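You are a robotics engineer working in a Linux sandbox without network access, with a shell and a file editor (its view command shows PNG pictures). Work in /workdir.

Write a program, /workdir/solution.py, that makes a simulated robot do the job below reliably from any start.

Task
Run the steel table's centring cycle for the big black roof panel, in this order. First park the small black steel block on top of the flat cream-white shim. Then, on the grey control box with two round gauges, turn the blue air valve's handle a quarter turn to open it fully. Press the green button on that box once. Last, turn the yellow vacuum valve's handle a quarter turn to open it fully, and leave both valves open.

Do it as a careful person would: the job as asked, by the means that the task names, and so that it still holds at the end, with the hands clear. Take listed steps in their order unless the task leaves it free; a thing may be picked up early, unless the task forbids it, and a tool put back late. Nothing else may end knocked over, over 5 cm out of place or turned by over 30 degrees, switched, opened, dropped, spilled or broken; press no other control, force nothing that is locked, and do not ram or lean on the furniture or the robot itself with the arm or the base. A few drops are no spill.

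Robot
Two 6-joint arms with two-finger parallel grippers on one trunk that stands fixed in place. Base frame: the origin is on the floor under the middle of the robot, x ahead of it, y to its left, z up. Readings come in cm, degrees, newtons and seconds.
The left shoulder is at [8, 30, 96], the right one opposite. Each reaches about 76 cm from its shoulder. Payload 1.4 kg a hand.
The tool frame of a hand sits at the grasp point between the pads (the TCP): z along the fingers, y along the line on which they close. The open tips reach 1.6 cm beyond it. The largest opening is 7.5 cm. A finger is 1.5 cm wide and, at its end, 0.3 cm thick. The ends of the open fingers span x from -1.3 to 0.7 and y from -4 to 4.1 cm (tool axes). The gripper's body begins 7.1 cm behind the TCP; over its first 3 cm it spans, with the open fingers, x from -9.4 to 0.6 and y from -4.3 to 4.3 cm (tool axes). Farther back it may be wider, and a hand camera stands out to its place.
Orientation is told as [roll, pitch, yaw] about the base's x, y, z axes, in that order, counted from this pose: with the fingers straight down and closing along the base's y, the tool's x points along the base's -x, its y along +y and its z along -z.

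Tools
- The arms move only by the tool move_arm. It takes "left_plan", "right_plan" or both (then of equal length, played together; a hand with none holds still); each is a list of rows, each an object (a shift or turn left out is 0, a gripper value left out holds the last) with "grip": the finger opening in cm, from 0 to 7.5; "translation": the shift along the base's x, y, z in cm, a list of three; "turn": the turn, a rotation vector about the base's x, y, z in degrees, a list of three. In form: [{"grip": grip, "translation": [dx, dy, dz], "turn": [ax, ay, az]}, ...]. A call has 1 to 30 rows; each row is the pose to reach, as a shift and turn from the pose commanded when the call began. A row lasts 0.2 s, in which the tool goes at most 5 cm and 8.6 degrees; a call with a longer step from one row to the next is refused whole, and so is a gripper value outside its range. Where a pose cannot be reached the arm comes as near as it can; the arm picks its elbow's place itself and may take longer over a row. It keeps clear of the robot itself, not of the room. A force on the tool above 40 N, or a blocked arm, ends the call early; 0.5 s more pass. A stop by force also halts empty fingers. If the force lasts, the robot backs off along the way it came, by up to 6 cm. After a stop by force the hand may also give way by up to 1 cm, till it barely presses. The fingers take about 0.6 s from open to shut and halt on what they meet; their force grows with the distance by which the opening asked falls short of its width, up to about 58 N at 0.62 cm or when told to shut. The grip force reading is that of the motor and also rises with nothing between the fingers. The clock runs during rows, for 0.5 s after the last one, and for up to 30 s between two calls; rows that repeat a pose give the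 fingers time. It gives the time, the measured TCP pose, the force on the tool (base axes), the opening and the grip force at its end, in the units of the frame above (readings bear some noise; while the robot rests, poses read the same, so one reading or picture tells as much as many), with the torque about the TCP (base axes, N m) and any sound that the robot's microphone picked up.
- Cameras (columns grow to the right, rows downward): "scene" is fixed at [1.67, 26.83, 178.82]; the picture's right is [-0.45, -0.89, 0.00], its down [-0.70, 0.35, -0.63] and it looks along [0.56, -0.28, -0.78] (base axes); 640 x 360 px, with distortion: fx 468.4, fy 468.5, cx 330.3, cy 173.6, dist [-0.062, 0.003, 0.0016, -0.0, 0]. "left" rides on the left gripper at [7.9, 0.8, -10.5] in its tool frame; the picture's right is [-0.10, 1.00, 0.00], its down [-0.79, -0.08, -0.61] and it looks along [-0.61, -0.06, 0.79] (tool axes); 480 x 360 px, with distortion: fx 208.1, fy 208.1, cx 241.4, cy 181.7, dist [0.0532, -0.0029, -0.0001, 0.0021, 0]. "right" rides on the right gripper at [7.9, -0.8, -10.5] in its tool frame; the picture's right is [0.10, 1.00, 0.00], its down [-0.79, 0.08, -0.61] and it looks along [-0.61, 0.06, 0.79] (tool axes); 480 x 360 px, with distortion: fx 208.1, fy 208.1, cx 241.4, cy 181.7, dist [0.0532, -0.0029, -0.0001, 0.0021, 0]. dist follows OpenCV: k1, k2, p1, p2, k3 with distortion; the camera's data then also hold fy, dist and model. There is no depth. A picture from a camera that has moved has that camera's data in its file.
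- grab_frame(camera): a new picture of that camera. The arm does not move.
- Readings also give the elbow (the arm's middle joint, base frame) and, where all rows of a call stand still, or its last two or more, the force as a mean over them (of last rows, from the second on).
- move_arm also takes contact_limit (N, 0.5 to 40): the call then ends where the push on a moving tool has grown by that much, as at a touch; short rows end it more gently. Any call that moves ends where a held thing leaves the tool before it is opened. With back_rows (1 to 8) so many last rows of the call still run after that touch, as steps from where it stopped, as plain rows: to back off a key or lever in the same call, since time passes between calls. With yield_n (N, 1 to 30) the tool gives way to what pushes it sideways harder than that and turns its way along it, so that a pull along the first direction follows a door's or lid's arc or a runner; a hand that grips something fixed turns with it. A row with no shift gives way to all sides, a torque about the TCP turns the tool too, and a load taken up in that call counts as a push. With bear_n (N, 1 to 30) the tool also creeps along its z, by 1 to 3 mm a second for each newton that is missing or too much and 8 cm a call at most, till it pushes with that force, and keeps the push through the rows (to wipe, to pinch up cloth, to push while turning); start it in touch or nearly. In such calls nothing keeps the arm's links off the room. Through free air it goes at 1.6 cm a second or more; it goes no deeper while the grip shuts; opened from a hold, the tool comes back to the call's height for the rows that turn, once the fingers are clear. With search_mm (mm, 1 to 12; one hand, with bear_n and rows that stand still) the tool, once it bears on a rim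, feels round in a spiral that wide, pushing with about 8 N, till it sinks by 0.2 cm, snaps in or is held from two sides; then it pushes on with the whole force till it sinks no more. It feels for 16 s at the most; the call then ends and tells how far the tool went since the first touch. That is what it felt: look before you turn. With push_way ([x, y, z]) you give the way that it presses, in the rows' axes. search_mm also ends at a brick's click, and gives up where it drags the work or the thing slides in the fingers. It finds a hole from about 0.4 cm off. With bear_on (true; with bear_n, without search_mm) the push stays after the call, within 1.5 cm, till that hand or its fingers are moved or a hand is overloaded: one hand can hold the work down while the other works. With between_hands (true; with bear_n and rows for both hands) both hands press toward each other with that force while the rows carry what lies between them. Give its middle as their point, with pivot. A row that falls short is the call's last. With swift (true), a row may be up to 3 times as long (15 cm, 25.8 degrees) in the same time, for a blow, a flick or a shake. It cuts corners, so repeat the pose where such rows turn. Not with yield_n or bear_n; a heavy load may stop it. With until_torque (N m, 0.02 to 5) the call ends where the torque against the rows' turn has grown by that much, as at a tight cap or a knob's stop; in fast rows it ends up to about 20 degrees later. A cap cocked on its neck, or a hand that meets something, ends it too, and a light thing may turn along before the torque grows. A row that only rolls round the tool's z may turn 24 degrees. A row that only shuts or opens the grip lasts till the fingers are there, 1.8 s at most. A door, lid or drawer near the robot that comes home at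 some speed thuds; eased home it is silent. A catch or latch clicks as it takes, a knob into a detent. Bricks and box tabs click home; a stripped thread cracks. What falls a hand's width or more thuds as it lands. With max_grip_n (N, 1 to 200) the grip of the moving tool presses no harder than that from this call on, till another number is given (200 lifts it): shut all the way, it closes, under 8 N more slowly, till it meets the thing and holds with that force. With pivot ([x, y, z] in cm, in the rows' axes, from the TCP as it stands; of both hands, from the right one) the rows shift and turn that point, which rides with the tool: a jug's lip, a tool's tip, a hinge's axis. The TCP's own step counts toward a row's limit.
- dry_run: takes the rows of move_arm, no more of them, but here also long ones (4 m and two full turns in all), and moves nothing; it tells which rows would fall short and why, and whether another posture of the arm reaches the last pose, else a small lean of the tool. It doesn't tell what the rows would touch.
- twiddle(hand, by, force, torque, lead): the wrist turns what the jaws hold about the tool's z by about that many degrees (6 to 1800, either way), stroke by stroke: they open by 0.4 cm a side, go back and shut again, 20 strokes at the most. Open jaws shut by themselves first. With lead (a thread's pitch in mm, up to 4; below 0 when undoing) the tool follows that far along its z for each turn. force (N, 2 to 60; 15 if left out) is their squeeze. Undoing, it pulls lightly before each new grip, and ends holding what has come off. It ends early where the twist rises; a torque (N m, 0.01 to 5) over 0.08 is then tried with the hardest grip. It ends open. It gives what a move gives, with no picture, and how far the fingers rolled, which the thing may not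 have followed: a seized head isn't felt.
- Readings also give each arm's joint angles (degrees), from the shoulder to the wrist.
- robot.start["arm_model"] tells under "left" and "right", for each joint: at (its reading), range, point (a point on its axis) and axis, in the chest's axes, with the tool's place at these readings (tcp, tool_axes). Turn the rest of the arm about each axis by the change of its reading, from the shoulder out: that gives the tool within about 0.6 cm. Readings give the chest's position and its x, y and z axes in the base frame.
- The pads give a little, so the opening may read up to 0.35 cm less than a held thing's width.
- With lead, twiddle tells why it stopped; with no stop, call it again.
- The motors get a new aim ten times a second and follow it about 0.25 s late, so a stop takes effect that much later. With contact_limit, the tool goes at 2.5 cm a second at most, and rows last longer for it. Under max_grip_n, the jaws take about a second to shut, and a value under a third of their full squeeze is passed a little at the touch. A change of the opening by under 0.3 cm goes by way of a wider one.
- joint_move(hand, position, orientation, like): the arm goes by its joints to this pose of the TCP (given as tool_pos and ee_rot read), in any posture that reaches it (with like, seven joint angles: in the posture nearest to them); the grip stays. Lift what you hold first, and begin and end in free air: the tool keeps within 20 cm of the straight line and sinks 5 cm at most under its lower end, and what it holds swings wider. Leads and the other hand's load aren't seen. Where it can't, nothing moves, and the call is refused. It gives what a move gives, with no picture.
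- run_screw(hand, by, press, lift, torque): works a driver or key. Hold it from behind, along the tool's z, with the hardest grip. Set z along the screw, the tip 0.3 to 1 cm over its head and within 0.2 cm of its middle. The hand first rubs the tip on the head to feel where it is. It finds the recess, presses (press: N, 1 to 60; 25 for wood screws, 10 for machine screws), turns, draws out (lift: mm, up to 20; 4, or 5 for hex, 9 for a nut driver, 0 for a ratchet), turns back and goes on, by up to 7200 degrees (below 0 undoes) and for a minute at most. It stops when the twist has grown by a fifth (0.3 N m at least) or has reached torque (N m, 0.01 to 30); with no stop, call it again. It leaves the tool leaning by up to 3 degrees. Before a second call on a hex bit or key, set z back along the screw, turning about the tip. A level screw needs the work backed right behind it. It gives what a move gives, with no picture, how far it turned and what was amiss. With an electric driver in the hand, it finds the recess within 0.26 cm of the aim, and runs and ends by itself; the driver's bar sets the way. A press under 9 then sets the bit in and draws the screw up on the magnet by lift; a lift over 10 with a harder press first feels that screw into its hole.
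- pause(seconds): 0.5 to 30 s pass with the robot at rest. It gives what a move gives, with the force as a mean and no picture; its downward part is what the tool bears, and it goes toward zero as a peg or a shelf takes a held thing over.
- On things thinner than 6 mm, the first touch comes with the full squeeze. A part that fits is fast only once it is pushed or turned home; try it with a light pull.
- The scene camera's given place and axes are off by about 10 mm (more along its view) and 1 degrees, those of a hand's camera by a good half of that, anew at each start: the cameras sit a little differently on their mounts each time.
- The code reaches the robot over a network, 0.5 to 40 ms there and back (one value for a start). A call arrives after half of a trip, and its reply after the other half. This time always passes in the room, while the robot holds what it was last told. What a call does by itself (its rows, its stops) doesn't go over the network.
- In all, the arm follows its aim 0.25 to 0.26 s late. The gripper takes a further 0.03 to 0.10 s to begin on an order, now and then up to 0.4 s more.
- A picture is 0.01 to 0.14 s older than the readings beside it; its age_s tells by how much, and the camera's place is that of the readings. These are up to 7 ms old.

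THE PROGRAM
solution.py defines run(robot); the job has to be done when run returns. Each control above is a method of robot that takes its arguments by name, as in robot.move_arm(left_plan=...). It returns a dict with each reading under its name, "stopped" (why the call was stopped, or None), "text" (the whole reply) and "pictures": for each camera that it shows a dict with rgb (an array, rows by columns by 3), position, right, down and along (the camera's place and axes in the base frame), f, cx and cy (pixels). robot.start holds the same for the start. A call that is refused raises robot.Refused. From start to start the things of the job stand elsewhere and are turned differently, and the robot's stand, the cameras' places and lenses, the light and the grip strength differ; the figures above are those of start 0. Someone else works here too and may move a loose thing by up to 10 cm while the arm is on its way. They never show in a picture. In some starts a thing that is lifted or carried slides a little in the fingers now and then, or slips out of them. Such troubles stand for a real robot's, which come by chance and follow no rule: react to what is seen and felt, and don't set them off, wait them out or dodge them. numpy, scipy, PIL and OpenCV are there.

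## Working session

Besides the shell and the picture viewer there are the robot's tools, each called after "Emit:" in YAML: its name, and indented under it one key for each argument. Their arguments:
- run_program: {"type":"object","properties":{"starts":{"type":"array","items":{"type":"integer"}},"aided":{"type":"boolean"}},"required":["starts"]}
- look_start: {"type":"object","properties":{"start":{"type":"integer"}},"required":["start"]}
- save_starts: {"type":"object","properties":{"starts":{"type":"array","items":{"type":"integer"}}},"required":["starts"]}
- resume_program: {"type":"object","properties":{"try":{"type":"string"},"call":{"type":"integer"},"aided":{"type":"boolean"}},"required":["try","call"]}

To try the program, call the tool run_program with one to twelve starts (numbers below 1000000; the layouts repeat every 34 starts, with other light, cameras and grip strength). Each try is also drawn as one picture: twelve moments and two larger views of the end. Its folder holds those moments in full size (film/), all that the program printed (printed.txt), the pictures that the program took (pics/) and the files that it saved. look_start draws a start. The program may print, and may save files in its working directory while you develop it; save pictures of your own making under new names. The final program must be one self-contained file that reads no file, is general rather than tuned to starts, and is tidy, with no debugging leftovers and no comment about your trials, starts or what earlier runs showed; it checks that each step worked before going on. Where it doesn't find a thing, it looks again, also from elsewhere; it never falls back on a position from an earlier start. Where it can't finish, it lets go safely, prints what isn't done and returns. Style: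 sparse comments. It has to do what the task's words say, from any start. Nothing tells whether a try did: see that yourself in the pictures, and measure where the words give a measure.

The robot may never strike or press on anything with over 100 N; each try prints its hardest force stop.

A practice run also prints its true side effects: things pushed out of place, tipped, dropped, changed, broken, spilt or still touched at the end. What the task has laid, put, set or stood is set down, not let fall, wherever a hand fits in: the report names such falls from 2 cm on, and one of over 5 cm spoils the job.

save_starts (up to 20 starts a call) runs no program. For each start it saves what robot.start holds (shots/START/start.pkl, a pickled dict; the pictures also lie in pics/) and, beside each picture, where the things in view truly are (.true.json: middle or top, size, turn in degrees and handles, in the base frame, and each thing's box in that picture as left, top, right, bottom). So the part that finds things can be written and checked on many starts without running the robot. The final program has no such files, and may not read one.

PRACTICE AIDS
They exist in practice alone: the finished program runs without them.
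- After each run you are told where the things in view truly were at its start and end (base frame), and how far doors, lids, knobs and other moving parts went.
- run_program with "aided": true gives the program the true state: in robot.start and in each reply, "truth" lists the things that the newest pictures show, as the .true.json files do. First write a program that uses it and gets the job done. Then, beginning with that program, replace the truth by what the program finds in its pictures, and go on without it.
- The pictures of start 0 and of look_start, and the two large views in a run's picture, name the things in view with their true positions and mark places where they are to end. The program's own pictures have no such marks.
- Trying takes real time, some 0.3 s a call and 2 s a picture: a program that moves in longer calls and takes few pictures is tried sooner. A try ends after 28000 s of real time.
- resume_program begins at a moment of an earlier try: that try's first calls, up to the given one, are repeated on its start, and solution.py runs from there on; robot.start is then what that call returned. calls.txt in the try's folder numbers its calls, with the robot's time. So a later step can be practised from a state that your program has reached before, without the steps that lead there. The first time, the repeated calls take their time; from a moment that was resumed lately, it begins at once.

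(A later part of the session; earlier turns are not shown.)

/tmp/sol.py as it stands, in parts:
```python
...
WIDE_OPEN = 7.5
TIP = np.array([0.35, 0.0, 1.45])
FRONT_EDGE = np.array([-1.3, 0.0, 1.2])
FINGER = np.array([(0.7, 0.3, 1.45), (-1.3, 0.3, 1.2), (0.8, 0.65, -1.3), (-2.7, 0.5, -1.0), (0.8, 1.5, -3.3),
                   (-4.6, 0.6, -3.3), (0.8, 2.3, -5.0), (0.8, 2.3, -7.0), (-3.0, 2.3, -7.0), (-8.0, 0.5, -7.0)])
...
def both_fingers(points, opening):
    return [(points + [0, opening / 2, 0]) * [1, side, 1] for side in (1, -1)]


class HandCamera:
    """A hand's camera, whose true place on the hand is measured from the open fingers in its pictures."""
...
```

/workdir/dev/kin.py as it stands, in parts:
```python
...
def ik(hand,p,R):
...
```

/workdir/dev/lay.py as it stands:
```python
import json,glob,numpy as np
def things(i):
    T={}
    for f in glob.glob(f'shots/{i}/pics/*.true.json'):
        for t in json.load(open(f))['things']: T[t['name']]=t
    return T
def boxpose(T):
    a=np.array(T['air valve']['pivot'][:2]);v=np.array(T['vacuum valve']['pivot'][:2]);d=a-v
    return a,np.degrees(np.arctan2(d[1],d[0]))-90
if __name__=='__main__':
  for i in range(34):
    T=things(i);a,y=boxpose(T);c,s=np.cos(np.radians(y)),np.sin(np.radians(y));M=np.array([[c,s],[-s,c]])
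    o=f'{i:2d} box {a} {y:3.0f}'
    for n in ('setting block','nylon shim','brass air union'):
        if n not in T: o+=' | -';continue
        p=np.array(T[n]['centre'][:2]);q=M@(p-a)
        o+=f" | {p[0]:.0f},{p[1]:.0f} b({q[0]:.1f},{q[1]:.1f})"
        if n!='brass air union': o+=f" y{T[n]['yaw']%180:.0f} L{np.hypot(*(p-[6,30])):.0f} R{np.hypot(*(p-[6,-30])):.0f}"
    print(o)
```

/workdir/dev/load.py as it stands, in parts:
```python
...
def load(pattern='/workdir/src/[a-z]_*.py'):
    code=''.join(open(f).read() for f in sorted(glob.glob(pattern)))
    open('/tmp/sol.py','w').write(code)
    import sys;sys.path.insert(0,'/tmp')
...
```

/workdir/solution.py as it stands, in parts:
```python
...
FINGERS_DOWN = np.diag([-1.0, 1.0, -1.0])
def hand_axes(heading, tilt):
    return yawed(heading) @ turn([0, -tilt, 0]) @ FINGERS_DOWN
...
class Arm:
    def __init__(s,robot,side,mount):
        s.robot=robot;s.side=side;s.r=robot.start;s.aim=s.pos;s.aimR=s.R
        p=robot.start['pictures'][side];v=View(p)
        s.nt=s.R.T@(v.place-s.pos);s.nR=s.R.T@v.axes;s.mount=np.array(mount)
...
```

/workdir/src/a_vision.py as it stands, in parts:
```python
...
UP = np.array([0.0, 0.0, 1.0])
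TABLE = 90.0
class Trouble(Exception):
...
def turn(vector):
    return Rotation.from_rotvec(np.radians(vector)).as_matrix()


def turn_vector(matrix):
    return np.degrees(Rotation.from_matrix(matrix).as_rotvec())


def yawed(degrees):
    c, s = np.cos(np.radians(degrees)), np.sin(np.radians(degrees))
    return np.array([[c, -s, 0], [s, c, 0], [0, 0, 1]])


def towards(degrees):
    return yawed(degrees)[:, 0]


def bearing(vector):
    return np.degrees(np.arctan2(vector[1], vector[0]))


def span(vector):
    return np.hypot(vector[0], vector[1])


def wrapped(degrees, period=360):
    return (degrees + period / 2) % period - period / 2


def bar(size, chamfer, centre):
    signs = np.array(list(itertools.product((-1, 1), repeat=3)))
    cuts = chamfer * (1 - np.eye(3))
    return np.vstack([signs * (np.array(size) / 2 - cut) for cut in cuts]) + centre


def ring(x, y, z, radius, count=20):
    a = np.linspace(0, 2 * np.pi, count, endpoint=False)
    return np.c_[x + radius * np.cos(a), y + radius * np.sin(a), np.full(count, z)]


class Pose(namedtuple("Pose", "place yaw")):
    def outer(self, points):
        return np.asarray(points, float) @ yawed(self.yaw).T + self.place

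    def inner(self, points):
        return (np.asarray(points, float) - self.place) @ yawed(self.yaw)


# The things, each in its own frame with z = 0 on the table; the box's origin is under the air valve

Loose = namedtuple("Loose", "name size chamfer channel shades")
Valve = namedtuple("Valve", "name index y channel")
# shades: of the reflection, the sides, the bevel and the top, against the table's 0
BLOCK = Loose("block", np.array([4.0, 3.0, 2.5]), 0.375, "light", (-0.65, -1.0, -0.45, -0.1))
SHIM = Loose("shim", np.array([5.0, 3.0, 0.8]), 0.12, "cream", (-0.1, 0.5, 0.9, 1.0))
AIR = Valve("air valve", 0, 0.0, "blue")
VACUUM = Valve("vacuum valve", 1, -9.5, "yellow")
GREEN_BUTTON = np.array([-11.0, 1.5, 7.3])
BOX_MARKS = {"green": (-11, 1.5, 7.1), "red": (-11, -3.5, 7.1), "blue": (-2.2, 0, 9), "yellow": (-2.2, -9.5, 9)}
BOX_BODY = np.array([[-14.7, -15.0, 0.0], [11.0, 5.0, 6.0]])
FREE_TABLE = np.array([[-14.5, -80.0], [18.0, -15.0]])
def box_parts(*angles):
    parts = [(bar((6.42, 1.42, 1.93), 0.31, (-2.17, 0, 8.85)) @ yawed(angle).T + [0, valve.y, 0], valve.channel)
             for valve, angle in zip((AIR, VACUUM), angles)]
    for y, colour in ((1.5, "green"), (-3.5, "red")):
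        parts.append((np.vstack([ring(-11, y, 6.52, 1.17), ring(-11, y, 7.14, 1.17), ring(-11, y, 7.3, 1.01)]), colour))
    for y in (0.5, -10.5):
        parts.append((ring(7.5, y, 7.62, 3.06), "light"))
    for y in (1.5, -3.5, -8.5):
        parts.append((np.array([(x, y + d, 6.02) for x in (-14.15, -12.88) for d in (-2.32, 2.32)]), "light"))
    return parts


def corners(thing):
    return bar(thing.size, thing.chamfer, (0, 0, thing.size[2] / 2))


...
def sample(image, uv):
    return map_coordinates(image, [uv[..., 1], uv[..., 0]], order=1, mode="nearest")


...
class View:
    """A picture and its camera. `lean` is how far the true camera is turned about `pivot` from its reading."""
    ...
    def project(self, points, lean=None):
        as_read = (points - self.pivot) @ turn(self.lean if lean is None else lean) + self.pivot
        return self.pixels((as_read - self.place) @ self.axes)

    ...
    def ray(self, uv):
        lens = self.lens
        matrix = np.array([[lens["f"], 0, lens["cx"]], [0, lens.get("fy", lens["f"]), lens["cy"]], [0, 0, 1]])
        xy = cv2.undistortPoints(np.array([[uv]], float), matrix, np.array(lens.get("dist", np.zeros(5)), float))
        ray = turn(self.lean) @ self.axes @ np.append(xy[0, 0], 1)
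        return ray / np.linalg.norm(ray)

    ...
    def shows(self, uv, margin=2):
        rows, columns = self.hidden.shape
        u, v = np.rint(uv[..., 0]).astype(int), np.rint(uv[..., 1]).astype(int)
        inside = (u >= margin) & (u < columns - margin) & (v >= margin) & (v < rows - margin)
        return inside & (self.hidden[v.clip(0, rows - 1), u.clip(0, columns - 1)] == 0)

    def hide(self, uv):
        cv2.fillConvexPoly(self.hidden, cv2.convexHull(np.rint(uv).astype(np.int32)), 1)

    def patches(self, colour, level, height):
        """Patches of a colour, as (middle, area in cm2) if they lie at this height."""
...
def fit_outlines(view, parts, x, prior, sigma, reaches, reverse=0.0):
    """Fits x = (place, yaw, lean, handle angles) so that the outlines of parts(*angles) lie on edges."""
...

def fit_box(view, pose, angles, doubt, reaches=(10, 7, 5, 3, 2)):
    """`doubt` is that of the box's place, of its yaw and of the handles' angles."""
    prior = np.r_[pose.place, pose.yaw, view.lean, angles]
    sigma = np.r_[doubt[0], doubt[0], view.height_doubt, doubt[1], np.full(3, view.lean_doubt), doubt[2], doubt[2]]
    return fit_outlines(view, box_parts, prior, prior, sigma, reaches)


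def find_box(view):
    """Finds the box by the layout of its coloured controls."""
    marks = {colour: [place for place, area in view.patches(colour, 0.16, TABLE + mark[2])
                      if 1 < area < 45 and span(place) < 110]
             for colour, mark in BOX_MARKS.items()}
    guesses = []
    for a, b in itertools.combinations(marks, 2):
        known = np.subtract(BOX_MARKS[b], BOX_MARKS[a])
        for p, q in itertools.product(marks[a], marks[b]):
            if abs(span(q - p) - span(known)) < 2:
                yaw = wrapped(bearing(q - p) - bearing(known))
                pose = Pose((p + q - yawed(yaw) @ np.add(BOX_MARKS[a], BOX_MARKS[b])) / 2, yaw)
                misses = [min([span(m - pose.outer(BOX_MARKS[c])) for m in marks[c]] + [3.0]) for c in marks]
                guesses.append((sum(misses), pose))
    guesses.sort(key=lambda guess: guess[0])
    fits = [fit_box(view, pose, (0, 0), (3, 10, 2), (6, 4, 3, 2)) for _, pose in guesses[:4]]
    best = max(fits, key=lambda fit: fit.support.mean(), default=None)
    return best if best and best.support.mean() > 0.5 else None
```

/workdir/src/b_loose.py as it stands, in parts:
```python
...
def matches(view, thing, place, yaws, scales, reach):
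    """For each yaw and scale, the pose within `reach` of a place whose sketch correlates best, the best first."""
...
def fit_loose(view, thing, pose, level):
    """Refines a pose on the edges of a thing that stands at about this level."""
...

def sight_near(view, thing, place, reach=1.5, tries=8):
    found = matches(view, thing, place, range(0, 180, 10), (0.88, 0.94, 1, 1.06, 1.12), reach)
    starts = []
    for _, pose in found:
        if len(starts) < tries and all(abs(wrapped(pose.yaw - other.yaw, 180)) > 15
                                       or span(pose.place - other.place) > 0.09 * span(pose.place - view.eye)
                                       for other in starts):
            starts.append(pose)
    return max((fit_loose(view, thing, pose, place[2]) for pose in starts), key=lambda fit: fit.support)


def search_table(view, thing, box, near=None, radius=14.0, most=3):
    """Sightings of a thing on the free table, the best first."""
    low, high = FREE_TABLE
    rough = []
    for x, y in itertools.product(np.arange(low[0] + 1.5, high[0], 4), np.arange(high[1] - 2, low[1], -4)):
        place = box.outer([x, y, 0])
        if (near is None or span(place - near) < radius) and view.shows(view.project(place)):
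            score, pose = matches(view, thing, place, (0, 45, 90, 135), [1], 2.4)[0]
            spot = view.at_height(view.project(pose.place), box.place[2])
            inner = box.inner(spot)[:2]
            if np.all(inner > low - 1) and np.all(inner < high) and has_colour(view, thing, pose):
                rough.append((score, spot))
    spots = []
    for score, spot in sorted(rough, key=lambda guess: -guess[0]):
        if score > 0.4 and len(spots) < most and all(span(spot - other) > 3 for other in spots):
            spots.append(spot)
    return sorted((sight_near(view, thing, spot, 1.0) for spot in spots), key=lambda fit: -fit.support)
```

View /workdir/v/a.png

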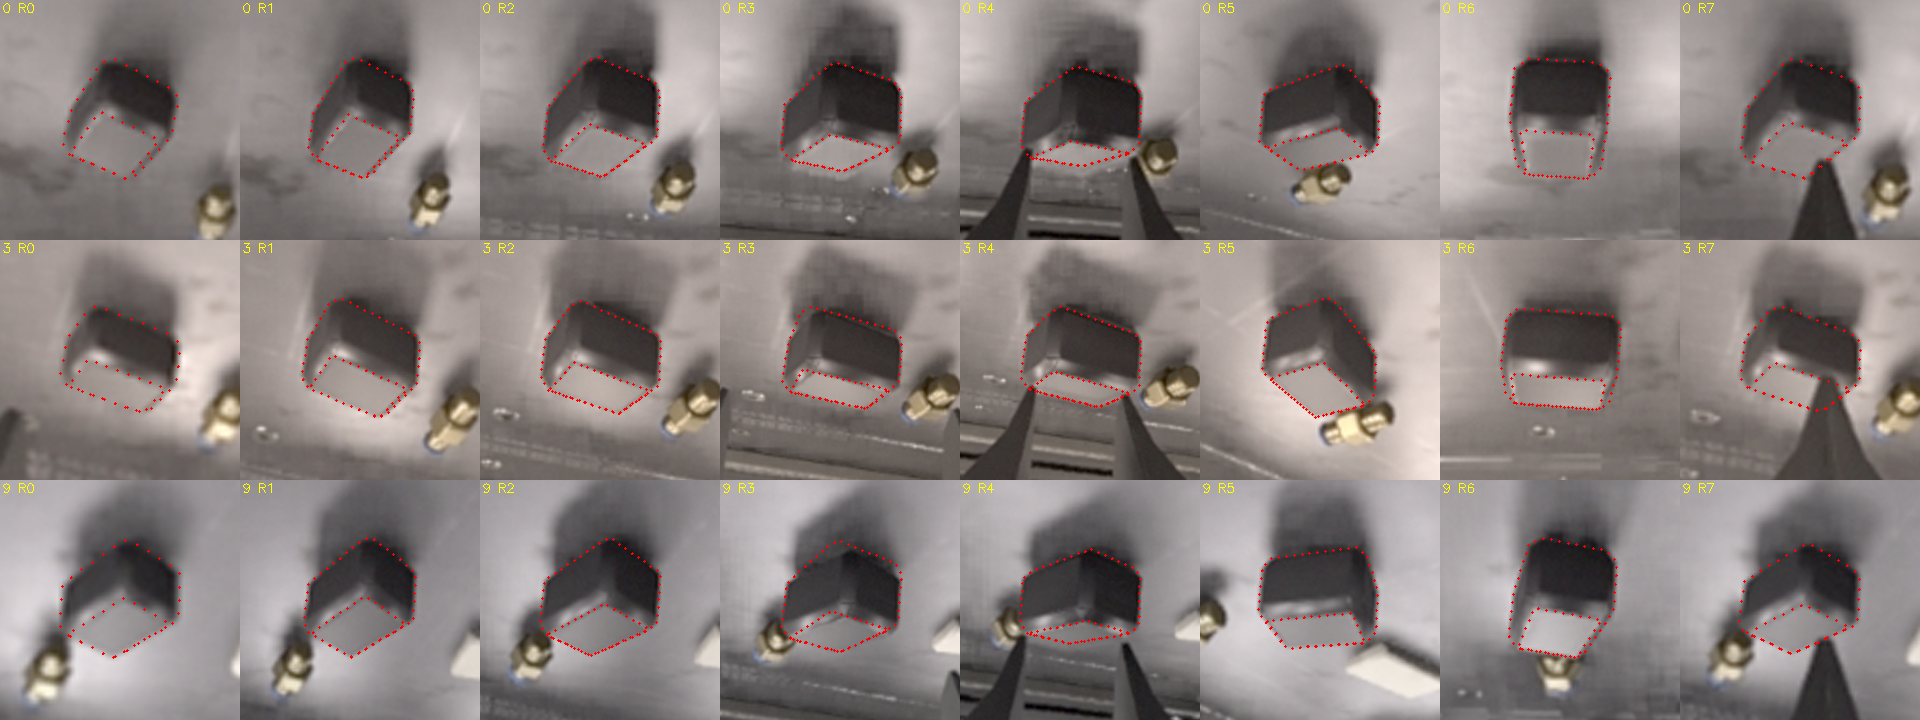

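```bash
cd /workdir; python3 - <<'E'
s=open('src/a_vision.py').read()
a=s.index('def fit_box');b=s.index('def find_box')
s=s[:a]+'''def handle_line(valve, angle):
    return np.array([0, valve.y, 9.2]) - np.outer((2, 3, 4, 4.8), towards(angle))


def fit_box(view, pose, angles, doubt, slide=30):
    """Lays the box's colours over the picture, then fits its edges. `doubt` is that of its place and yaw."""
    steps = np.arange(-slide, slide + 1)
    shifts = np.stack(np.meshgrid(steps, steps), -1).reshape(-1, 1, 2)

    def tint(colour, points, shift):
        uv = view.project(pose.outer(points)) + shift
        return (sample(view.tints[colour], uv).clip(0, 0.3) * view.shows(uv)).mean(-1)

    score = sum(tint(colour, ring(*BOX_MARKS[colour], 0.7, 6), shifts) for colour in ("green", "red"))
    for valve in VALVES:
        score += tint(valve.channel, np.vstack([ring(0, valve.y, 9.2, 0.4, 6), handle_line(valve, angles[valve.index])]), shifts)
    shift = shifts[(score - 1e-3 * np.linalg.norm(shifts[:, 0], axis=1)).argmax(), 0]
    angles = [max(range(0, 91, 3), key=lambda a: tint(valve.channel, handle_line(valve, a), shift) - 2e-4 * abs(a - angle))
              for valve, angle in zip(VALVES, angles)]
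    middle = pose.outer([-5, -4, 8])
    moved = view.eye + view.ray(view.project(middle) + shift) * np.linalg.norm(middle - view.eye) - middle
    prior = np.r_[pose.place, pose.yaw, view.lean, angles]
    sigma = np.r_[doubt[0], doubt[0], view.height_doubt, doubt[1], np.full(3, view.lean_doubt), 10, 10]
    reach = np.clip(1.1 * view.lens["f"] / np.linalg.norm(middle - view.eye), 4, 12)
    return fit_outlines(view, box_parts, prior + np.r_[moved, np.zeros(6)], prior, sigma, np.geomspace(reach, 2, 5))


'''+s[b:]
s=s.replace("fit_box(view, pose, (0, 0), (3, 10, 2), (6, 4, 3, 2)) for _, pose in guesses[:4]","fit_box(view, pose, (0, 0), (3, 10), 6) for _, pose in guesses[:3]")
s=s.replace('''VACUUM = Valve("vacuum valve", 1, -9.5, "yellow")
''','''VACUUM = Valve("vacuum valve", 1, -9.5, "yellow")
VALVES = (AIR, VACUUM)
''').replace("zip((AIR, VACUUM), angles)","zip(VALVES, angles)")
s=s.replace('''    def inner(self, points):
        return (np.asarray(points, float) - self.place) @ yawed(self.yaw)
''','''    def inner(self, points):
        return (np.asarray(points, float) - self.place) @ yawed(self.yaw)

    def outer_pose(self, pose):
        return Pose(self.outer(pose.place), pose.yaw + self.yaw)

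    def inner_pose(self, pose):
        return Pose(self.inner(pose.place), pose.yaw - self.yaw)
''')
open('src/a_vision.py','w').write(s)
s=open('src/b_loose.py').read()
s=s.replace('''def sight_near(view, thing, place, reach=1.5, tries=8):''','''def sight_near(view, thing, place, yaw=None, reach=1.5, tries=8):''')
s=s.replace('''    return max((fit_loose(view, thing, pose, place[2]) for pose in starts)''','''    if yaw is not None:
        starts += [Pose(place, yaw)] + [pose for _, pose in matches(view, thing, place, [yaw], (0.96, 1, 1.04), reach)]
    return max((fit_loose(view, thing, pose, place[2]) for pose in starts)''')
s=s.replace("sight_near(view, thing, spot, 1.0)","sight_near(view, thing, spot, reach=1.0)")
open('src/b_loose.py','w').write(s)
E
cat > src/d_arm.py <<'E'


# Moving

Stance = namedtuple("Stance", "tcp heading tilt")
TRAVEL_HEIGHT = TABLE + 15


class Arm:
    """One arm. Places are in its own readings; `box` and `lean` tie those to what its camera sees."""

    def __init__(self, robot, side):
        self.robot, self.side = robot, side
        self.base = np.array([6.0, 30.0 if side == "left" else -30.0, 96.0])
        self.reply = robot.start
        self.aim, self.aim_axes = self.tcp, self.axes
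        self.camera = HandCamera(robot.start["pictures"][side], self.tcp, self.axes)
        self.lean, self.box, self.knows_box = np.zeros(3), None, False
        self.sounds = ""

    @property
    def tcp(self):
        return np.array(self.reply[self.side + "_tool_pos"], float)

    @property
    def axes(self):
        return Rotation.from_euler("xyz", self.reply[self.side + "_ee_rot"], degrees=True).as_matrix() @ FINGERS_DOWN

    @property
    def opening(self):
        return self.reply[self.side + "_opening"]

    @property
    def true_axes(self):
        return turn(self.lean) @ self.axes

    def command_axes(self, stance):
        return turn(self.lean).T @ hand_axes(stance.heading, stance.tilt)

    def slack(self, tcp, axes):
        """How far the arm is from full stretch."""
        wrist = tcp - 16.63 * axes[:, 2] - 4.4 * axes[:, 0] - self.base
        fingers = yawed(-bearing(wrist)) @ axes[:, 2]
        pitch = np.arctan2(-fingers[2], fingers[0])
        return 51.62 - np.hypot(span(wrist) - 2 - 7.4 * np.cos(pitch), wrist[2] + 7.4 * np.sin(pitch))

    def drawn_in(self, tcp, axes, way, slack):
        for _ in range(150):
            if self.slack(tcp, axes) >= slack:
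                break
            tcp = tcp - 0.1 * towards(way)
        return tcp

    def above(self, stance, rise, back=0.0):
        tcp = stance.tcp + rise * UP - back * towards(stance.heading)
        return stance._replace(tcp=self.drawn_in(tcp, self.command_axes(stance), stance.heading, 0.6))

    def move(self, tcp, axes=None, grip=None, pace=3.0, dwell=0):
        axes = self.aim_axes if axes is None else axes
        tcp = self.drawn_in(np.array(tcp, float), axes, bearing(tcp - self.base), 0.08)
        shift, twist = tcp - self.aim, turn_vector(axes @ self.aim_axes.T)
        count = int(np.clip(np.ceil(max(np.linalg.norm(shift) / pace, np.linalg.norm(twist) / min(7, 4 * pace))), 1, 26))
        shares = np.minimum(np.arange(1, count + dwell + 1) / count, 1)
        rows = [{"translation": (share * shift).tolist(), "turn": (share * twist).tolist()} for share in shares]
        if grip is not None:
            rows[0]["grip"] = float(grip)
        self.reply = self.robot.move_arm(**{self.side + "_plan": rows})
        self.sounds += str(self.reply.get("heard") or "")
        if self.reply["stopped"]:
            self.aim, self.aim_axes = self.tcp, self.axes
            raise Trouble(f"the {self.side} arm was stopped: {self.reply['stopped']}")
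        self.aim, self.aim_axes = tcp, axes

    def go(self, stance, **options):
        self.move(stance.tcp, self.command_axes(stance), **options)

    def shift_to(self, stance, **options):
        """Moves by what the readings lack, so that the arm's present sag and lag carry over."""
        self.move(self.aim + stance.tcp - self.tcp, self.command_axes(stance), **options)

    def settle(self, tcp, level=0.15, height=0.4):
        for _ in range(5):
            miss = tcp - self.tcp
            miss = miss * [span(miss) > level, span(miss) > level, abs(miss[2]) > height]
            if not miss.any():
                break
            self.move(self.aim + np.clip(miss, -1, 1), pace=0.5)

    def set_grip(self, opening):
        self.move(self.aim, grip=opening, dwell=3)

    def rise(self):
        if self.aim[2] < TRAVEL_HEIGHT - 1:
            back = bearing(self.aim_axes[:, 2] - self.aim_axes[:, 0])
            self.move(self.drawn_in(np.r_[self.aim[:2], TRAVEL_HEIGHT], self.aim_axes, back, 1.0), pace=2.5)

    def travel(self, stance, grip=None):
        """Goes to a stance over the top of everything on the table."""
        self.rise()
        high = self.above(stance, max(TRAVEL_HEIGHT - stance.tcp[2], 0))
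        self.go(high, grip=grip, pace=4)
        if high.tcp[2] > stance.tcp[2]:
            self.go(stance, pace=2)

    def rest_stance(self):
        way = bearing(self.robot.start[self.side + "_tool_pos"] - self.base)
        return Stance(np.r_[(self.base + 26 * towards(way))[:2], TRAVEL_HEIGHT], way, 25)

    def withdraw(self):
        if span(self.aim - self.rest_stance().tcp) > 1:
            self.travel(self.rest_stance())

    def overlook(self, point, back=18.0, height=22.0):
        """Takes the camera to where it looks down on a point, and returns the view."""
        way = bearing(point - self.base)
        out = np.clip(span(point - self.base) - back, 22, 44)
        self.travel(Stance(np.r_[(self.base + out * towards(way))[:2], TABLE + height], way, 32), WIDE_OPEN)
        return self.look()

    def look(self):
        picture = self.robot.grab_frame(camera=self.side)["pictures"][self.side]
        view = self.camera.view(picture, self.opening)
        view.lean = self.lean
        view.lean_doubt, view.height_doubt = (1.2, 0.5) if self.knows_box else (3.0, 0.6)
        return view
E
cat > src/e_plan.py <<'E'


# Planning. A hold is the block's foot in the tool frame, its yaw from the hand's heading, and the hand's tilt.

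Hold = namedtuple("Hold", "foot yaw tilt")
Obstacle = namedtuple("Obstacle", "place radius height")
HOPELESS = 40.0
HAND_EDGES = [(0, 1), (0, 2), (1, 3), (2, 4), (3, 5), (4, 6), (6, 7), (7, 8), (5, 8), (5, 6)]
FINGER_SHELL = np.vstack([np.linspace(FINGER[a], FINGER[b], 4) for a, b in HAND_EDGES])
HAND_BODY = bar((10, 8.6, 3), 0, (-4.4, 0, -8.6))[:8]
CAMERA_BODY = np.vstack([bar((2.3, 3.8, 2.3), 0, (8.7, 0, -11.5))[:8], [(5, 0, -11.5)]])


def dread(gap, least, scale):
    return 3 * np.exp(-max(gap - least, -1) / scale) + HOPELESS * (gap < least)


def gap_to(points, solid):
    return np.maximum(solid[0] - points, points - solid[1]).max(1).min()


def hand_points(arm, stance, opening):
    """The fingers, the gripper's body and last the camera, in the box's frame."""
    points = np.vstack(both_fingers(FINGER_SHELL, opening) + [HAND_BODY, CAMERA_BODY])
    return arm.box.inner(stance.tcp + points @ hand_axes(stance.heading, stance.tilt).T)


def reach_cost(arm, stance):
    askew = abs(wrapped(stance.heading - bearing(stance.tcp - arm.base)))
    return dread(arm.slack(stance.tcp, arm.command_axes(stance)), 0.3, 0.8) + (askew / 60) ** 4 + HOPELESS * (askew > 75)


def stance_cost(arm, stance, opening, obstacles):
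    cost = reach_cost(arm, stance)
    if cost < HOPELESS:
        points = hand_points(arm, stance, opening)
        cost += dread(gap_to(points, BOX_BODY), 0.1, 0.5) + dread(points[-len(CAMERA_BODY):, 2].min(), 0.2, 0.5)
        for place, radius, height in obstacles:
            gap = np.maximum(np.linalg.norm((points - place)[:, :2], axis=1) - radius, points[:, 2] - height).min()
            cost += 1.5 * np.exp(-max(gap, -1) / 0.7)
    return cost


def width_between(hold):
    yaw = np.radians(hold.yaw)
    return abs(BLOCK.size[0] * np.sin(yaw)) + abs(BLOCK.size[1] * np.cos(yaw))


def room_for(hold):
    return min(width_between(hold) + 2.0, WIDE_OPEN)


def holding(hold, foot, heading, extra_tilt=0):
    """The stance that has the block's foot at a place."""
    tilt = hold.tilt + extra_tilt
    return Stance(foot - hand_axes(heading, tilt) @ hold.foot, heading, tilt)


def holds():
    for yaw, tilt, (ahead, tips) in itertools.product((0, 90), (30, 35, 40, 44, 47, 50, 52), ((0.2, 0.5), (0.9, 0.7))):
        axes = hand_axes(0, tilt)
        yield Hold(axes.T @ [ahead, 0, (axes @ TIP)[2] - tips], yaw, tilt), 0.02 * (tilt - 30) + 0.6 * ahead + yaw / 300


def best_pick(arm, hold, block, obstacles):
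    """(cost, heading from the block's yaw); a hand a little askew turns the block as it closes."""
    options = []
    for side, askew in itertools.product((0, 180), (0, -7, 7, -14, 14, -21, 21)):
        stance = holding(hold, block.place, block.yaw - hold.yaw + side + askew)
        opening = room_for(hold._replace(yaw=hold.yaw - askew / 2))
        options.append((stance_cost(arm, stance, opening, obstacles) + (askew / 10) ** 2, side + askew - hold.yaw))
    return min(options)


def best_place(arm, hold, target, obstacles, lengthwise=1.0):
    """(cost, heading from the target's yaw, extra tilt); the block had best lie along the shim."""
    options = []
    for across, extra in itertools.product(range(-180, 180, 6), (0, 3)):
        heading = target.yaw + across - hold.yaw
        if abs(wrapped(heading - bearing(target.place - arm.base))) < 75:
            cost = stance_cost(arm, holding(hold, target.place, heading, extra), room_for(hold), obstacles)
            options.append((cost + 0.3 * extra + lengthwise * 0.025 * abs(wrapped(across, 180)), across - hold.yaw, extra))
    return min(options)


def best_push(arm, valve):
    """Heading and tilt with which the shut fingers can sweep a handle round, pushing with their side or front."""
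    radial = bearing(arm.box.outer([0, valve.y, 0]) - arm.base)
    options = []
    for heading, tilt in itertools.product(radial + np.arange(-45, 21, 5), range(40, 53, 2)):
        cost = max(reach_cost(arm, pushing(arm, valve, angle, PUSH_HEIGHT, heading, tilt)) for angle in (-45, 20, 60, 100))
        backwards = max(abs(wrapped(arm.box.yaw - 90 - heading)) - 85, 0)
        options.append((cost + 0.05 * (tilt - 40) + (backwards / 25) ** 2 + 0.003 * abs(heading - radial), heading, tilt))
    return min(options)


PUSH_RADIUS, PUSH_HEIGHT = 3.8, 7.5


def pushing(arm, valve, angle, height, heading, tilt):
    """The stance with the fingers' front edge at an angle round a valve, and their tips at a height."""
    axes = hand_axes(heading, tilt)
    offset = np.r_[(axes @ FRONT_EDGE)[:2], (axes @ TIP)[2]]
    return Stance(arm.box.outer([0, valve.y, height] - PUSH_RADIUS * towards(angle)) - offset, heading, tilt)
E
cat > src/f_job.py <<'E'


# The job. Loose things are remembered in the box's frame, which every camera can see.

SURE, LIKELY = 0.55, 0.42
CARRY_HEIGHT = 3.0
BOX_MIDDLE = np.array([-4.0, -4.5, 8.0])


class Job:
    def __init__(self, robot):
        self.robot = robot
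        self.arms = [Arm(robot, side) for side in ("left", "right")]
        self.poses, self.clutter = {}, []
        self.angles = np.zeros(2)
        self.box = self.carrier = None

    def use(self, arm):
        for other in self.arms:
            if other is not arm and other is not self.carrier:
                other.withdraw()
        return arm

    def by_distance(self, point):
        return sorted(self.arms, key=lambda arm: span(arm.box.outer(point) - arm.base))

    def scene(self):
        """A new scene view and the box's pose in it, or None."""
        view = View(self.robot.grab_frame(camera="scene")["pictures"]["scene"])
        found = find_box(view)
        if found:
            view.lean, view.lean_doubt, view.height_doubt = found.lean, 0.2, 0.3
            return view, found.pose

    # Finding things

    def box_views(self):
        yield View(self.robot.start["pictures"]["scene"])
        yield View(self.robot.grab_frame(camera="scene")["pictures"]["scene"])
        for way, arm in itertools.product((0, -35, 35), self.arms):
            yield self.use(arm).overlook(arm.base + 56 * towards(way), height=26)

    def locate_box(self):
        for arm in self.arms:
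            arm.go(arm.rest_stance(), grip=WIDE_OPEN)
        found = next(filter(None, map(find_box, self.box_views())), None)
        if not found:
            raise Trouble("the control box was not found")
        for arm in self.arms:
            arm.box = Pose(np.r_[found.pose.place[:2], TABLE + 0.5], found.pose.yaw)
        self.box = self.arms[0].box

    def learn_box(self, arm):
        """Ties an arm's readings to the box, which also tells how its hand truly leans."""
        for back, height in ((20, 22), (14, 27), (28, 20)):
            if not arm.knows_box:
                view = self.use(arm).overlook(arm.box.outer(BOX_MIDDLE), back, height)
                found = fit_box(view, arm.box, self.angles, (1.5, 0.7), slide=50)
                if found.support.mean() > 0.45:
                    arm.box, arm.lean, arm.knows_box = found.pose, found.lean, True

    def table_views(self):
        spots = [(-3, -34, 0), (-3, -22, 0), (-3, -50, 0)]
        for k, (spot, (back, height)) in enumerate(itertools.product(spots, ((18, 22), (10, 24)))):
            for arm in self.by_distance(spot)[:1 + (k > 0)]:
                if arm is not self.carrier and span(arm.box.outer(spot) - arm.base) < 72:
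                    self.learn_box(arm)
                    yield self.use(arm).overlook(arm.box.outer(spot), back, height), arm.box
            if k % 2 == 0:
                self.use(None)
                yield from filter(None, [self.scene()])

    def survey(self, *things):
        """Looks from one place after another till each thing is seen well, or fairly well more than once."""
        seen = {thing.name: [] for thing in things}
        for view, box in self.table_views():
            self.note_clutter(view, box)
            for thing in things:
                if thing.name in seen:
                    sightings = seen[thing.name]
                    for found in search_table(view, thing, box):
                        pose = box.inner_pose(found.pose)
                        backing = sum(max(support - 0.3, 0) for other, support in sightings if span(other.place - pose.place) < 2.5)
                        sightings.append((pose, found.support))
                        if found.support > LIKELY and found.support + backing > SURE:
                            self.poses[thing.name] = pose._replace(place=pose.place * [1, 1, 0])
                            del seen[thing.name]
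                            break
            if not seen:
                return
        raise Trouble(" and ".join(seen) + " not found")

    def note_clutter(self, view, box):
        """Remembers brass parts on the table, to keep the fingers off them."""
        places = [box.inner(place) for place, area in view.patches("yellow", 0.22, box.place[2] + 0.9) if 0.5 < area < 9]
        places = [p for p in places if np.all(p[:2] > FREE_TABLE[0]) and np.all(p[:2] < FREE_TABLE[1] - [0, 3])]
        if places:
            self.clutter = [Obstacle(place, 1.5, 1.7) for place in places]

    def sight(self, arm, thing, view):
        """Updates a thing's pose from a view, also if it has been moved; says whether it was seen."""
        known = arm.box.outer_pose(self.poses[thing.name])
        found = sight_near(view, thing, known.place, known.yaw)
        if found.support < SURE:
            found = max([found] + search_table(view, thing, arm.box, known.place), key=lambda fit: fit.support)
        if found.support < LIKELY:
            return False
        yaw = known.yaw + wrapped(found.pose.yaw - known.yaw, 180)
        self.poses[thing.name] = arm.box.inner_pose(Pose(found.pose.place, yaw))
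        return True

    def pose_for(self, arm, thing):
        return arm.box.outer_pose(self.poses[thing.name])

    # Block onto shim

    def shim_top(self):
        shim = self.poses[SHIM.name]
        return shim._replace(place=shim.place + UP * SHIM.size[2])

    def relay_spot(self):
        """A free place on the table that both arms reach well."""
        taken = [self.poses[SHIM.name].place] + [obstacle.place for obstacle in self.clutter]
        spots = [np.array([x, y, 0.0]) for x in range(-10, 6, 2) for y in range(-60, -21, 2)]
        spot = min(spots, key=lambda spot: max(span(arm.box.outer(spot) - arm.base) for arm in self.arms)
                   + 4 * sum(max(9 - span(spot - place), 0) for place in taken))
        return Pose(spot, 0.0)

    def plan(self):
        """The arm, hold and heading for the next pick, and whether that arm can go on to the shim."""
        block, shim = self.poses[BLOCK.name], self.poses[SHIM.name]
        around = self.clutter + [Obstacle(shim.place, 2.3, SHIM.size[2])] * int(span(block.place - shim.place) > 3)
        options = []
        for arm, (hold, cost) in itertools.product(self.arms, list(holds())):
            picking, heading = best_pick(arm, hold, arm.box.outer_pose(block), around)
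            if picking < HOPELESS:
                direct = best_place(arm, hold, arm.box.outer_pose(self.shim_top()), self.clutter)[0]
                options.append((cost + picking + direct, arm, hold, heading, True))
                relay = self.relay_spot()
                if direct > 5 and span(relay.place - block.place) > 4:
                    placing = best_place(arm, hold, arm.box.outer_pose(relay), around, 0)[0]
                    options.append((cost + picking + placing + 7, arm, hold, heading, False))
        best = min(options, key=lambda option: option[0], default=[HOPELESS])
        if best[0] >= HOPELESS:
            raise Trouble("the block or the shim is out of reach")
        return best[1:]

    def pick(self, arm, hold, heading):
        """Grips the block; returns the hold, or None if the block was not as planned."""
        planned = self.pose_for(arm, BLOCK)
        opening = room_for(hold._replace(yaw=(hold.yaw + wrapped(-heading - hold.yaw, 180) / 2)))

        def grasp():
            block = self.pose_for(arm, BLOCK)
            return holding(hold, block.place, block.yaw + heading)

        def in_place(view):
            if not self.sight(arm, BLOCK, view):
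                self.survey(BLOCK)
                return False
            block = self.pose_for(arm, BLOCK)
            return span(block.place - planned.place) < 2.5 and abs(block.yaw - planned.yaw) < 12

        self.use(arm).travel(arm.above(grasp(), 7, 2), WIDE_OPEN)
        view = arm.look()
        self.note_clutter(view, arm.box)
        if not in_place(view):
            return None
        arm.go(arm.above(grasp(), 3.5, 0.5), grip=opening, pace=1.5, dwell=1)
        if not in_place(arm.look()):
            return None
        arm.settle(arm.above(grasp(), 3.5).tcp, 0.25, 1.0)
        arm.shift_to(grasp(), pace=0.8)
        arm.settle(grasp().tcp, 0.25, 0.45)
        if arm.tcp[2] > grasp().tcp[2] + 0.8:
            return None
        arm.set_grip(0)
        self.carrier = arm
        if not self.holds_block(arm):
            raise Trouble("the fingers closed on nothing")
        foot = arm.true_axes.T @ (self.pose_for(arm, BLOCK).place - arm.tcp)
        return hold._replace(foot=foot * [1, 0, 1])

    def holds_block(self, arm):
        return 2.3 < arm.opening < 5.2

    def check_hold(self, arm, hold, view):
        """Measures how the block sits in the fingers now, and hides it in the view."""
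        if not self.holds_block(arm):
            raise Trouble("the block slipped out")
        heading = bearing(arm.true_axes[:, 1]) - 90
        held = copy.copy(view)
        held.lean_doubt, held.height_doubt = 3.0, 1.0
        found = sight_near(held, BLOCK, arm.tcp + arm.true_axes @ hold.foot, heading + hold.yaw, tries=0)
        foot = (turn(found.lean) @ view.tool).T @ (found.pose.place - view.pivot)
        if found.support > 0.3 and np.linalg.norm(foot - hold.foot) < 2:
            hold = hold._replace(foot=foot * [1, 0, 1])
        block = Pose(arm.tcp + arm.true_axes @ hold.foot, heading + hold.yaw)
        view.hide(view.project(block.outer(corners(BLOCK) * 1.05)))
        return hold

    def carry(self, arm, hold, direct):
        """Takes the block low over the table and sets it on the shim, else on a place between the arms."""
        start = Stance(arm.tcp, bearing(arm.true_axes[:, 1]) - 90, hold.tilt)
        arm.go(arm.above(start, CARRY_HEIGHT + 1), pace=1)
        for _ in range(4):
            target = arm.box.outer_pose(self.shim_top() if direct else self.relay_spot())
            cost, heading, extra = best_place(arm, hold, target, self.clutter, float(direct))
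            if cost >= HOPELESS:
                if not direct:
                    break
                direct = False
                continue

            def over(rise, back=0.0):
                goal = arm.box.outer_pose(self.shim_top()) if direct else target
                return arm.above(holding(hold, goal.place, target.yaw + heading, extra), rise, back)

            for rise, back in ((CARRY_HEIGHT - direct * SHIM.size[2], 2.5), (1.6, 0.0)):
                arm.shift_to(over(rise, back), pace=1.5)
                arm.settle(over(rise, back).tcp, 0.5, 0.6)
                view = arm.look()
                hold = self.check_hold(arm, hold, view)
                if direct and not self.sight(arm, SHIM, view):
                    self.survey(SHIM)
                    break
                if direct and span(arm.box.outer(self.shim_top().place) - target.place) > 2:
                    break
            else:
                goal = arm.box.outer_pose(self.shim_top()) if direct else target
                self.set_down(arm, holding(hold, goal.place, target.yaw + heading, extra), room_for(hold))
                self.poses[BLOCK.name] = arm.box.inner_pose(Pose(goal.place, target.yaw + heading + hold.yaw))
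                return direct
            arm.shift_to(arm.above(Stance(arm.tcp, target.yaw + heading, hold.tilt + extra), max(CARRY_HEIGHT - rise - 0.8, 0)))
        raise Trouble("no place to set the block down")

    def lower_to_touch(self, arm, depth):
        """Sinks till the hand stays behind its command by more than friction explains."""
        free, floor = arm.tcp[2] - arm.aim[2], arm.tcp[2] - depth
        while arm.tcp[2] - arm.aim[2] < free + 1.5 and arm.tcp[2] > floor:
            arm.move(arm.aim - 0.55 * UP, pace=0.3)

    def set_down(self, arm, stance, opening):
        arm.shift_to(stance._replace(tcp=stance.tcp + 0.7 * UP), pace=0.5)
        arm.settle(np.r_[stance.tcp[:2], arm.tcp[2]], 0.15, 1.0)
        self.lower_to_touch(arm, 2.5)
        if not self.holds_block(arm):
            raise Trouble("the block slipped out")
        self.let_go(arm, opening)
        arm.go(arm.above(stance, 4), pace=1)
        arm.go(arm.above(stance, 7, 2), grip=WIDE_OPEN, dwell=1)

    def let_go(self, arm, opening):
        arm.move(arm.aim + 0.5 * UP, grip=opening, dwell=3)
        self.carrier = None

    def recover(self):
        """Empties the hand without letting the block fall."""
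        arm = self.carrier
        if arm:
            arm.move(arm.aim)
            if self.holds_block(arm):
                arm.move(arm.aim - 0.6 * UP, pace=0.3)
                self.lower_to_touch(arm, 6)
            self.let_go(arm, min(max(arm.opening + 1.5, 4.5), WIDE_OPEN))
        for arm in self.arms:
            arm.rise()

    def parked(self, arm):
        """Whether the block is seen standing well within the shim."""
        view = arm.look()
        if not self.sight(arm, BLOCK, view):
            self.survey(BLOCK)
            return False
        offset = self.poses[SHIM.name].inner(self.poses[BLOCK.name].place)
        return abs(offset[0]) < 1.0 and abs(offset[1]) < 0.7

    def park_block(self):
        self.survey(BLOCK, SHIM)
        trouble = "the block would not stay on the shim"
        for _ in range(10):
            arm, hold, heading, direct = self.plan()
            if not arm.knows_box:
                self.learn_box(arm)
                arm, hold, heading, direct = self.plan()
            try:
                hold = self.pick(arm, hold, heading)
                if hold and self.carry(arm, hold, direct) and self.parked(arm):
                    return
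            except Trouble as error:
                trouble = error
                self.recover()
                self.survey(BLOCK)
        raise Trouble(trouble)

    # The control box

    def box_arm(self):
        arm = self.by_distance(BOX_MIDDLE)[0]
        self.learn_box(arm)
        return self.use(arm)

    def sight_box(self, arm):
        view = arm.look()
        view.lean_doubt = 1.0
        found = fit_box(view, arm.box, self.angles, (0.8, 0.2))
        if np.sort(found.support)[-3:].mean() < 0.5:
            return None
        arm.box, arm.lean = found.pose, found.lean
        self.angles = np.where(found.support[:2] > 0.45, found.angles, self.angles)
        return found

    def read_handle(self, arm, valve):
        for back, height in ((9, 8), (5, 11), (14, 12)):
            middle = arm.box.outer(BOX_MIDDLE)
            arm.travel(arm.above(Stance(middle, bearing(middle - arm.base), 38), height, back), 0)
            found = self.sight_box(arm)
            if found and found.support[valve.index] > 0.45:
                return self.angles[valve.index]
        raise Trouble(f"the {valve.name} cannot be seen")

    def push_handle(self, arm, valve):
        """Sweeps the shut fingers round the valve till the handle meets its stop."""
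        cost, heading, tilt = best_push(arm, valve)
        if cost >= HOPELESS:
            raise Trouble(f"the {valve.name} is out of reach")

        def at(angle, height=PUSH_HEIGHT):
            return pushing(arm, valve, angle, height, heading, tilt)

        def swept():
            edge = arm.box.inner(arm.tcp + hand_axes(heading, tilt) @ FRONT_EDGE) - [0, valve.y, 0]
            return bearing(-edge)

        handle = Pose(np.array([0, valve.y, 0]), self.angles[valve.index])
        solid = np.array([[-5.4, -0.7, 0], [1.0, 0.7, 9.8]])
        first = handle.yaw - next((a for a in range(35, 70, 5) if gap_to(
            handle.inner(hand_points(arm, at(handle.yaw - a), 0)), solid) > 0.9), 70)
        arm.travel(arm.above(at(first), 4.2), 0)
        self.sight_box(arm)
        arm.settle(arm.above(at(first), 4.2).tcp, 0.4, 1.0)
        arm.shift_to(at(first), pace=1)
        arm.settle(at(first).tcp, 0.35, 0.45)
        stalls, angle = 0, swept()
        for _ in range(30):
            miss = at(angle + (14 if angle < 62 else 9)).tcp - arm.tcp
            miss[2] *= 0.3 * (abs(miss[2]) > 0.5)
            arm.move(arm.aim + miss, pace=0.5)
            gain, angle = swept() - angle, swept()
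            stalls = stalls + 1 if gain < 2 and angle > 65 else 0
            if stalls == 2 or angle > 100 or span(arm.aim - arm.tcp) > 4.5:
                break
        self.angles[valve.index] = min(angle + 10, 90)
        arm.go(at(angle - 22), pace=0.8)
        arm.go(arm.above(at(angle - 22), 4.5), pace=1.5)
        return stalls == 2

    def open_valve(self, valve):
        arm = self.box_arm()
        self.read_handle(arm, valve)
        for _ in range(4):
            try:
                at_stop = self.push_handle(arm, valve)
            except Trouble:
                at_stop = False
            if self.read_handle(arm, valve) > (85 if at_stop else 88):
                return
        raise Trouble(f"the {valve.name} stands at {self.angles[valve.index]:.0f} degrees")

    def press_button(self):
        arm = self.box_arm()
        heading = bearing(arm.box.outer(GREEN_BUTTON) - arm.base)

        def at(rise, tilt):
            return Stance(arm.box.outer(GREEN_BUTTON) + rise * UP - hand_axes(heading, tilt) @ TIP, heading, tilt)

        tilt = min(range(25, 51, 5), key=lambda tilt: reach_cost(arm, at(3, tilt)) + 0.02 * tilt)
        for _ in range(3):
            arm.travel(arm.above(at(0, tilt), 3.5), 0)
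            self.sight_box(arm)
            arm.shift_to(at(1.2, tilt), pace=1)
            self.sight_box(arm)
            arm.settle(np.r_[at(0, tilt).tcp[:2], arm.tcp[2]], 0.2, 1.0)
            arm.sounds, free = "", arm.tcp[2] - arm.aim[2]
            arm.shift_to(at(-0.7, tilt), pace=0.3)
            while "click" not in arm.sounds and arm.tcp[2] - arm.aim[2] < free + 2.5 and arm.tcp[2] > at(-1.5, tilt).tcp[2]:
                arm.move(arm.aim - 0.5 * UP, pace=0.3)
            arm.move(arm.aim - 0.4 * UP, pace=0.3)
            arm.go(arm.above(at(0, tilt), 4), pace=1.5)
            if "click" in arm.sounds:
                self.robot.pause(seconds=4)
                return
        raise Trouble("the green button did not click")


def run(robot):
    job = Job(robot)
    steps = [("find the control box", job.locate_box),
             ("park the block on the shim", job.park_block),
             ("open the air valve", lambda: job.open_valve(AIR)),
             ("press the green button", job.press_button),
             ("open the vacuum valve", lambda: job.open_valve(VACUUM))]
    for k, (_, step) in enumerate(steps):
        try:
            step()
        except (Trouble, robot.Refused) as error:
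            print(f"Not done ({error}): " + "; ".join(name for name, _ in steps[k:]))
            break
    else:
        print("Done: the block is on the shim, the green button was pressed and both valves are open.")
    try:
        job.recover()
        job.use(None)
    except (Trouble, robot.Refused) as error:
        print(f"The hands could not be withdrawn: {error}")
E
cat > dev/spy.py <<'E'


import pickle as _pickle, time as _time, traceback as _tb
_LOG=[];_TXT=[];_SEEN=[];_TRUTH={}
def _say(*a): _TXT.append(' '.join(str(x) for x in a))
class _Spy:
    def __init__(s, robot):
        s._r = robot; s.start = robot.start; s.Refused = robot.Refused; _LOG.append(('start', {}, robot.start))
    def __getattr__(s, name):
        def call(**kw):
            r = getattr(s._r, name)(**kw)
            _LOG.append((name, kw, dict(r)))
            for t in r.get('truth',[]):
                k=t['name']+str(t.get('pivot','')) if 'needle' in t['name'] else t['name']
                val=t['now'] if 'now' in t else (t['centre'],t['yaw'],t.get('tilt'))
                if _TRUTH.get(k)!=val: _say('      TRUTH',k,val);_TRUTH[k]=val
            return r
        return call
def _wrap(cls,name,show):
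    f=getattr(cls,name)
    def g(self,*a,**k):
        if cls is Job: _say('>',name,*[getattr(x,'side',None) or getattr(x,'name','') for x in a])
        try: r=f(self,*a,**k)
        except Trouble as e: _say('! ',name,e);raise
        if show: _say(show(self,r,*a))
        return r
    setattr(cls,name,g)
_wrap(Arm,'move',lambda s,r,*a:f"   #{len(_LOG)-1} {s.side[0]} t{s.reply['clock']:.0f} pos{s.tcp} lag{s.aim-s.tcp} rot{turn_vector(s.aim_axes@s.axes.T).round(1)} sl{s.slack(s.tcp,s.axes):.1f} o{s.opening} F{s.reply[s.side+'_force']} {s.reply.get('heard') or ''}")
for _n in 'survey pick carry set_down recover push_handle press_button'.split(): _wrap(Job,_n,lambda s,r,*a,_n=_n:f'< {_n} {r}')
_wrap(Job,'plan',lambda s,r:f'< plan {r[0].side} {r[1:]} clutter {[o.place for o in s.clutter]}')
_wrap(Job,'check_hold',lambda s,r,*a:f'< hold {a[1].foot} -> {r.foot}')
_wrap(Job,'parked',lambda s,r,*a:f"< parked {r} {s.poses['shim'].inner(s.poses['block'].place)}")
def _see(name):
    f=globals()[name]
    def g(view,*a,**k):
        r=f(view,*a,**k)
        v=copy.copy(view);v.channels=v.tints=v.grey=None;v.hidden=view.hidden.copy()
        _SEEN.append((name,len(_LOG)-1,dict(v.__dict__),[tuple(x) if isinstance(x,Pose) else getattr(x,'name',x) for x in a],k,(tuple(r.pose),r.lean,r.angles,r.support)))
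        _say('     see',len(_SEEN)-1,getattr(a[0],'name','box'),r.pose.place,f'{r.pose.yaw:.1f}','lean',r.lean,r.angles,np.round(r.support,2))
        return r
    globals()[name]=g
_see('sight_near');_see('fit_box')
_run = run
def run(robot):
    np.set_printoptions(precision=2, suppress=True, linewidth=250, legacy='1.25')
    try:
        _run(_Spy(robot))
    except Exception:
        print(_tb.format_exc()[-900:])
    finally:
        _pickle.dump((_LOG,_SEEN), open('log.pkl', 'wb'));open('trace.txt','w').write('\n'.join(_TXT)+'\n')
E
cat > dev/build.sh <<'E'
cd /workdir; cat src/[a-z]_*.py > solution.py; [ "$1" = clean ] || cat dev/spy.py >> solution.py; python3 -c "import ast;ast.parse(open('solution.py').read())"
E
cat > dev/t_plan.py <<'E'
import sys;sys.path[:0]=['dev']
from load import *
from lay import *
import kin
class R: pass
for i in map(int,sys.argv[1:]) if sys.argv[1:] else range(34):
    r=R();r.start=pickle.load(open(f'shots/{i}/start.pkl','rb'));T=things(i);a,y=boxpose(T);box=Pose(np.r_[a,90.5],y)
    j=Job(r)
    for arm in j.arms: arm.box=box
    for th,n in ((BLOCK,'setting block'),(SHIM,'nylon shim')): j.poses[th.name]=box.inner_pose(Pose(np.r_[T[n]['centre'][:2],90.5],T[n]['yaw']))
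    if 'brass air union' in T: j.clutter=[Obstacle(box.inner(T['brass air union']['centre']),1.5,1.7)]
    t=time.time()
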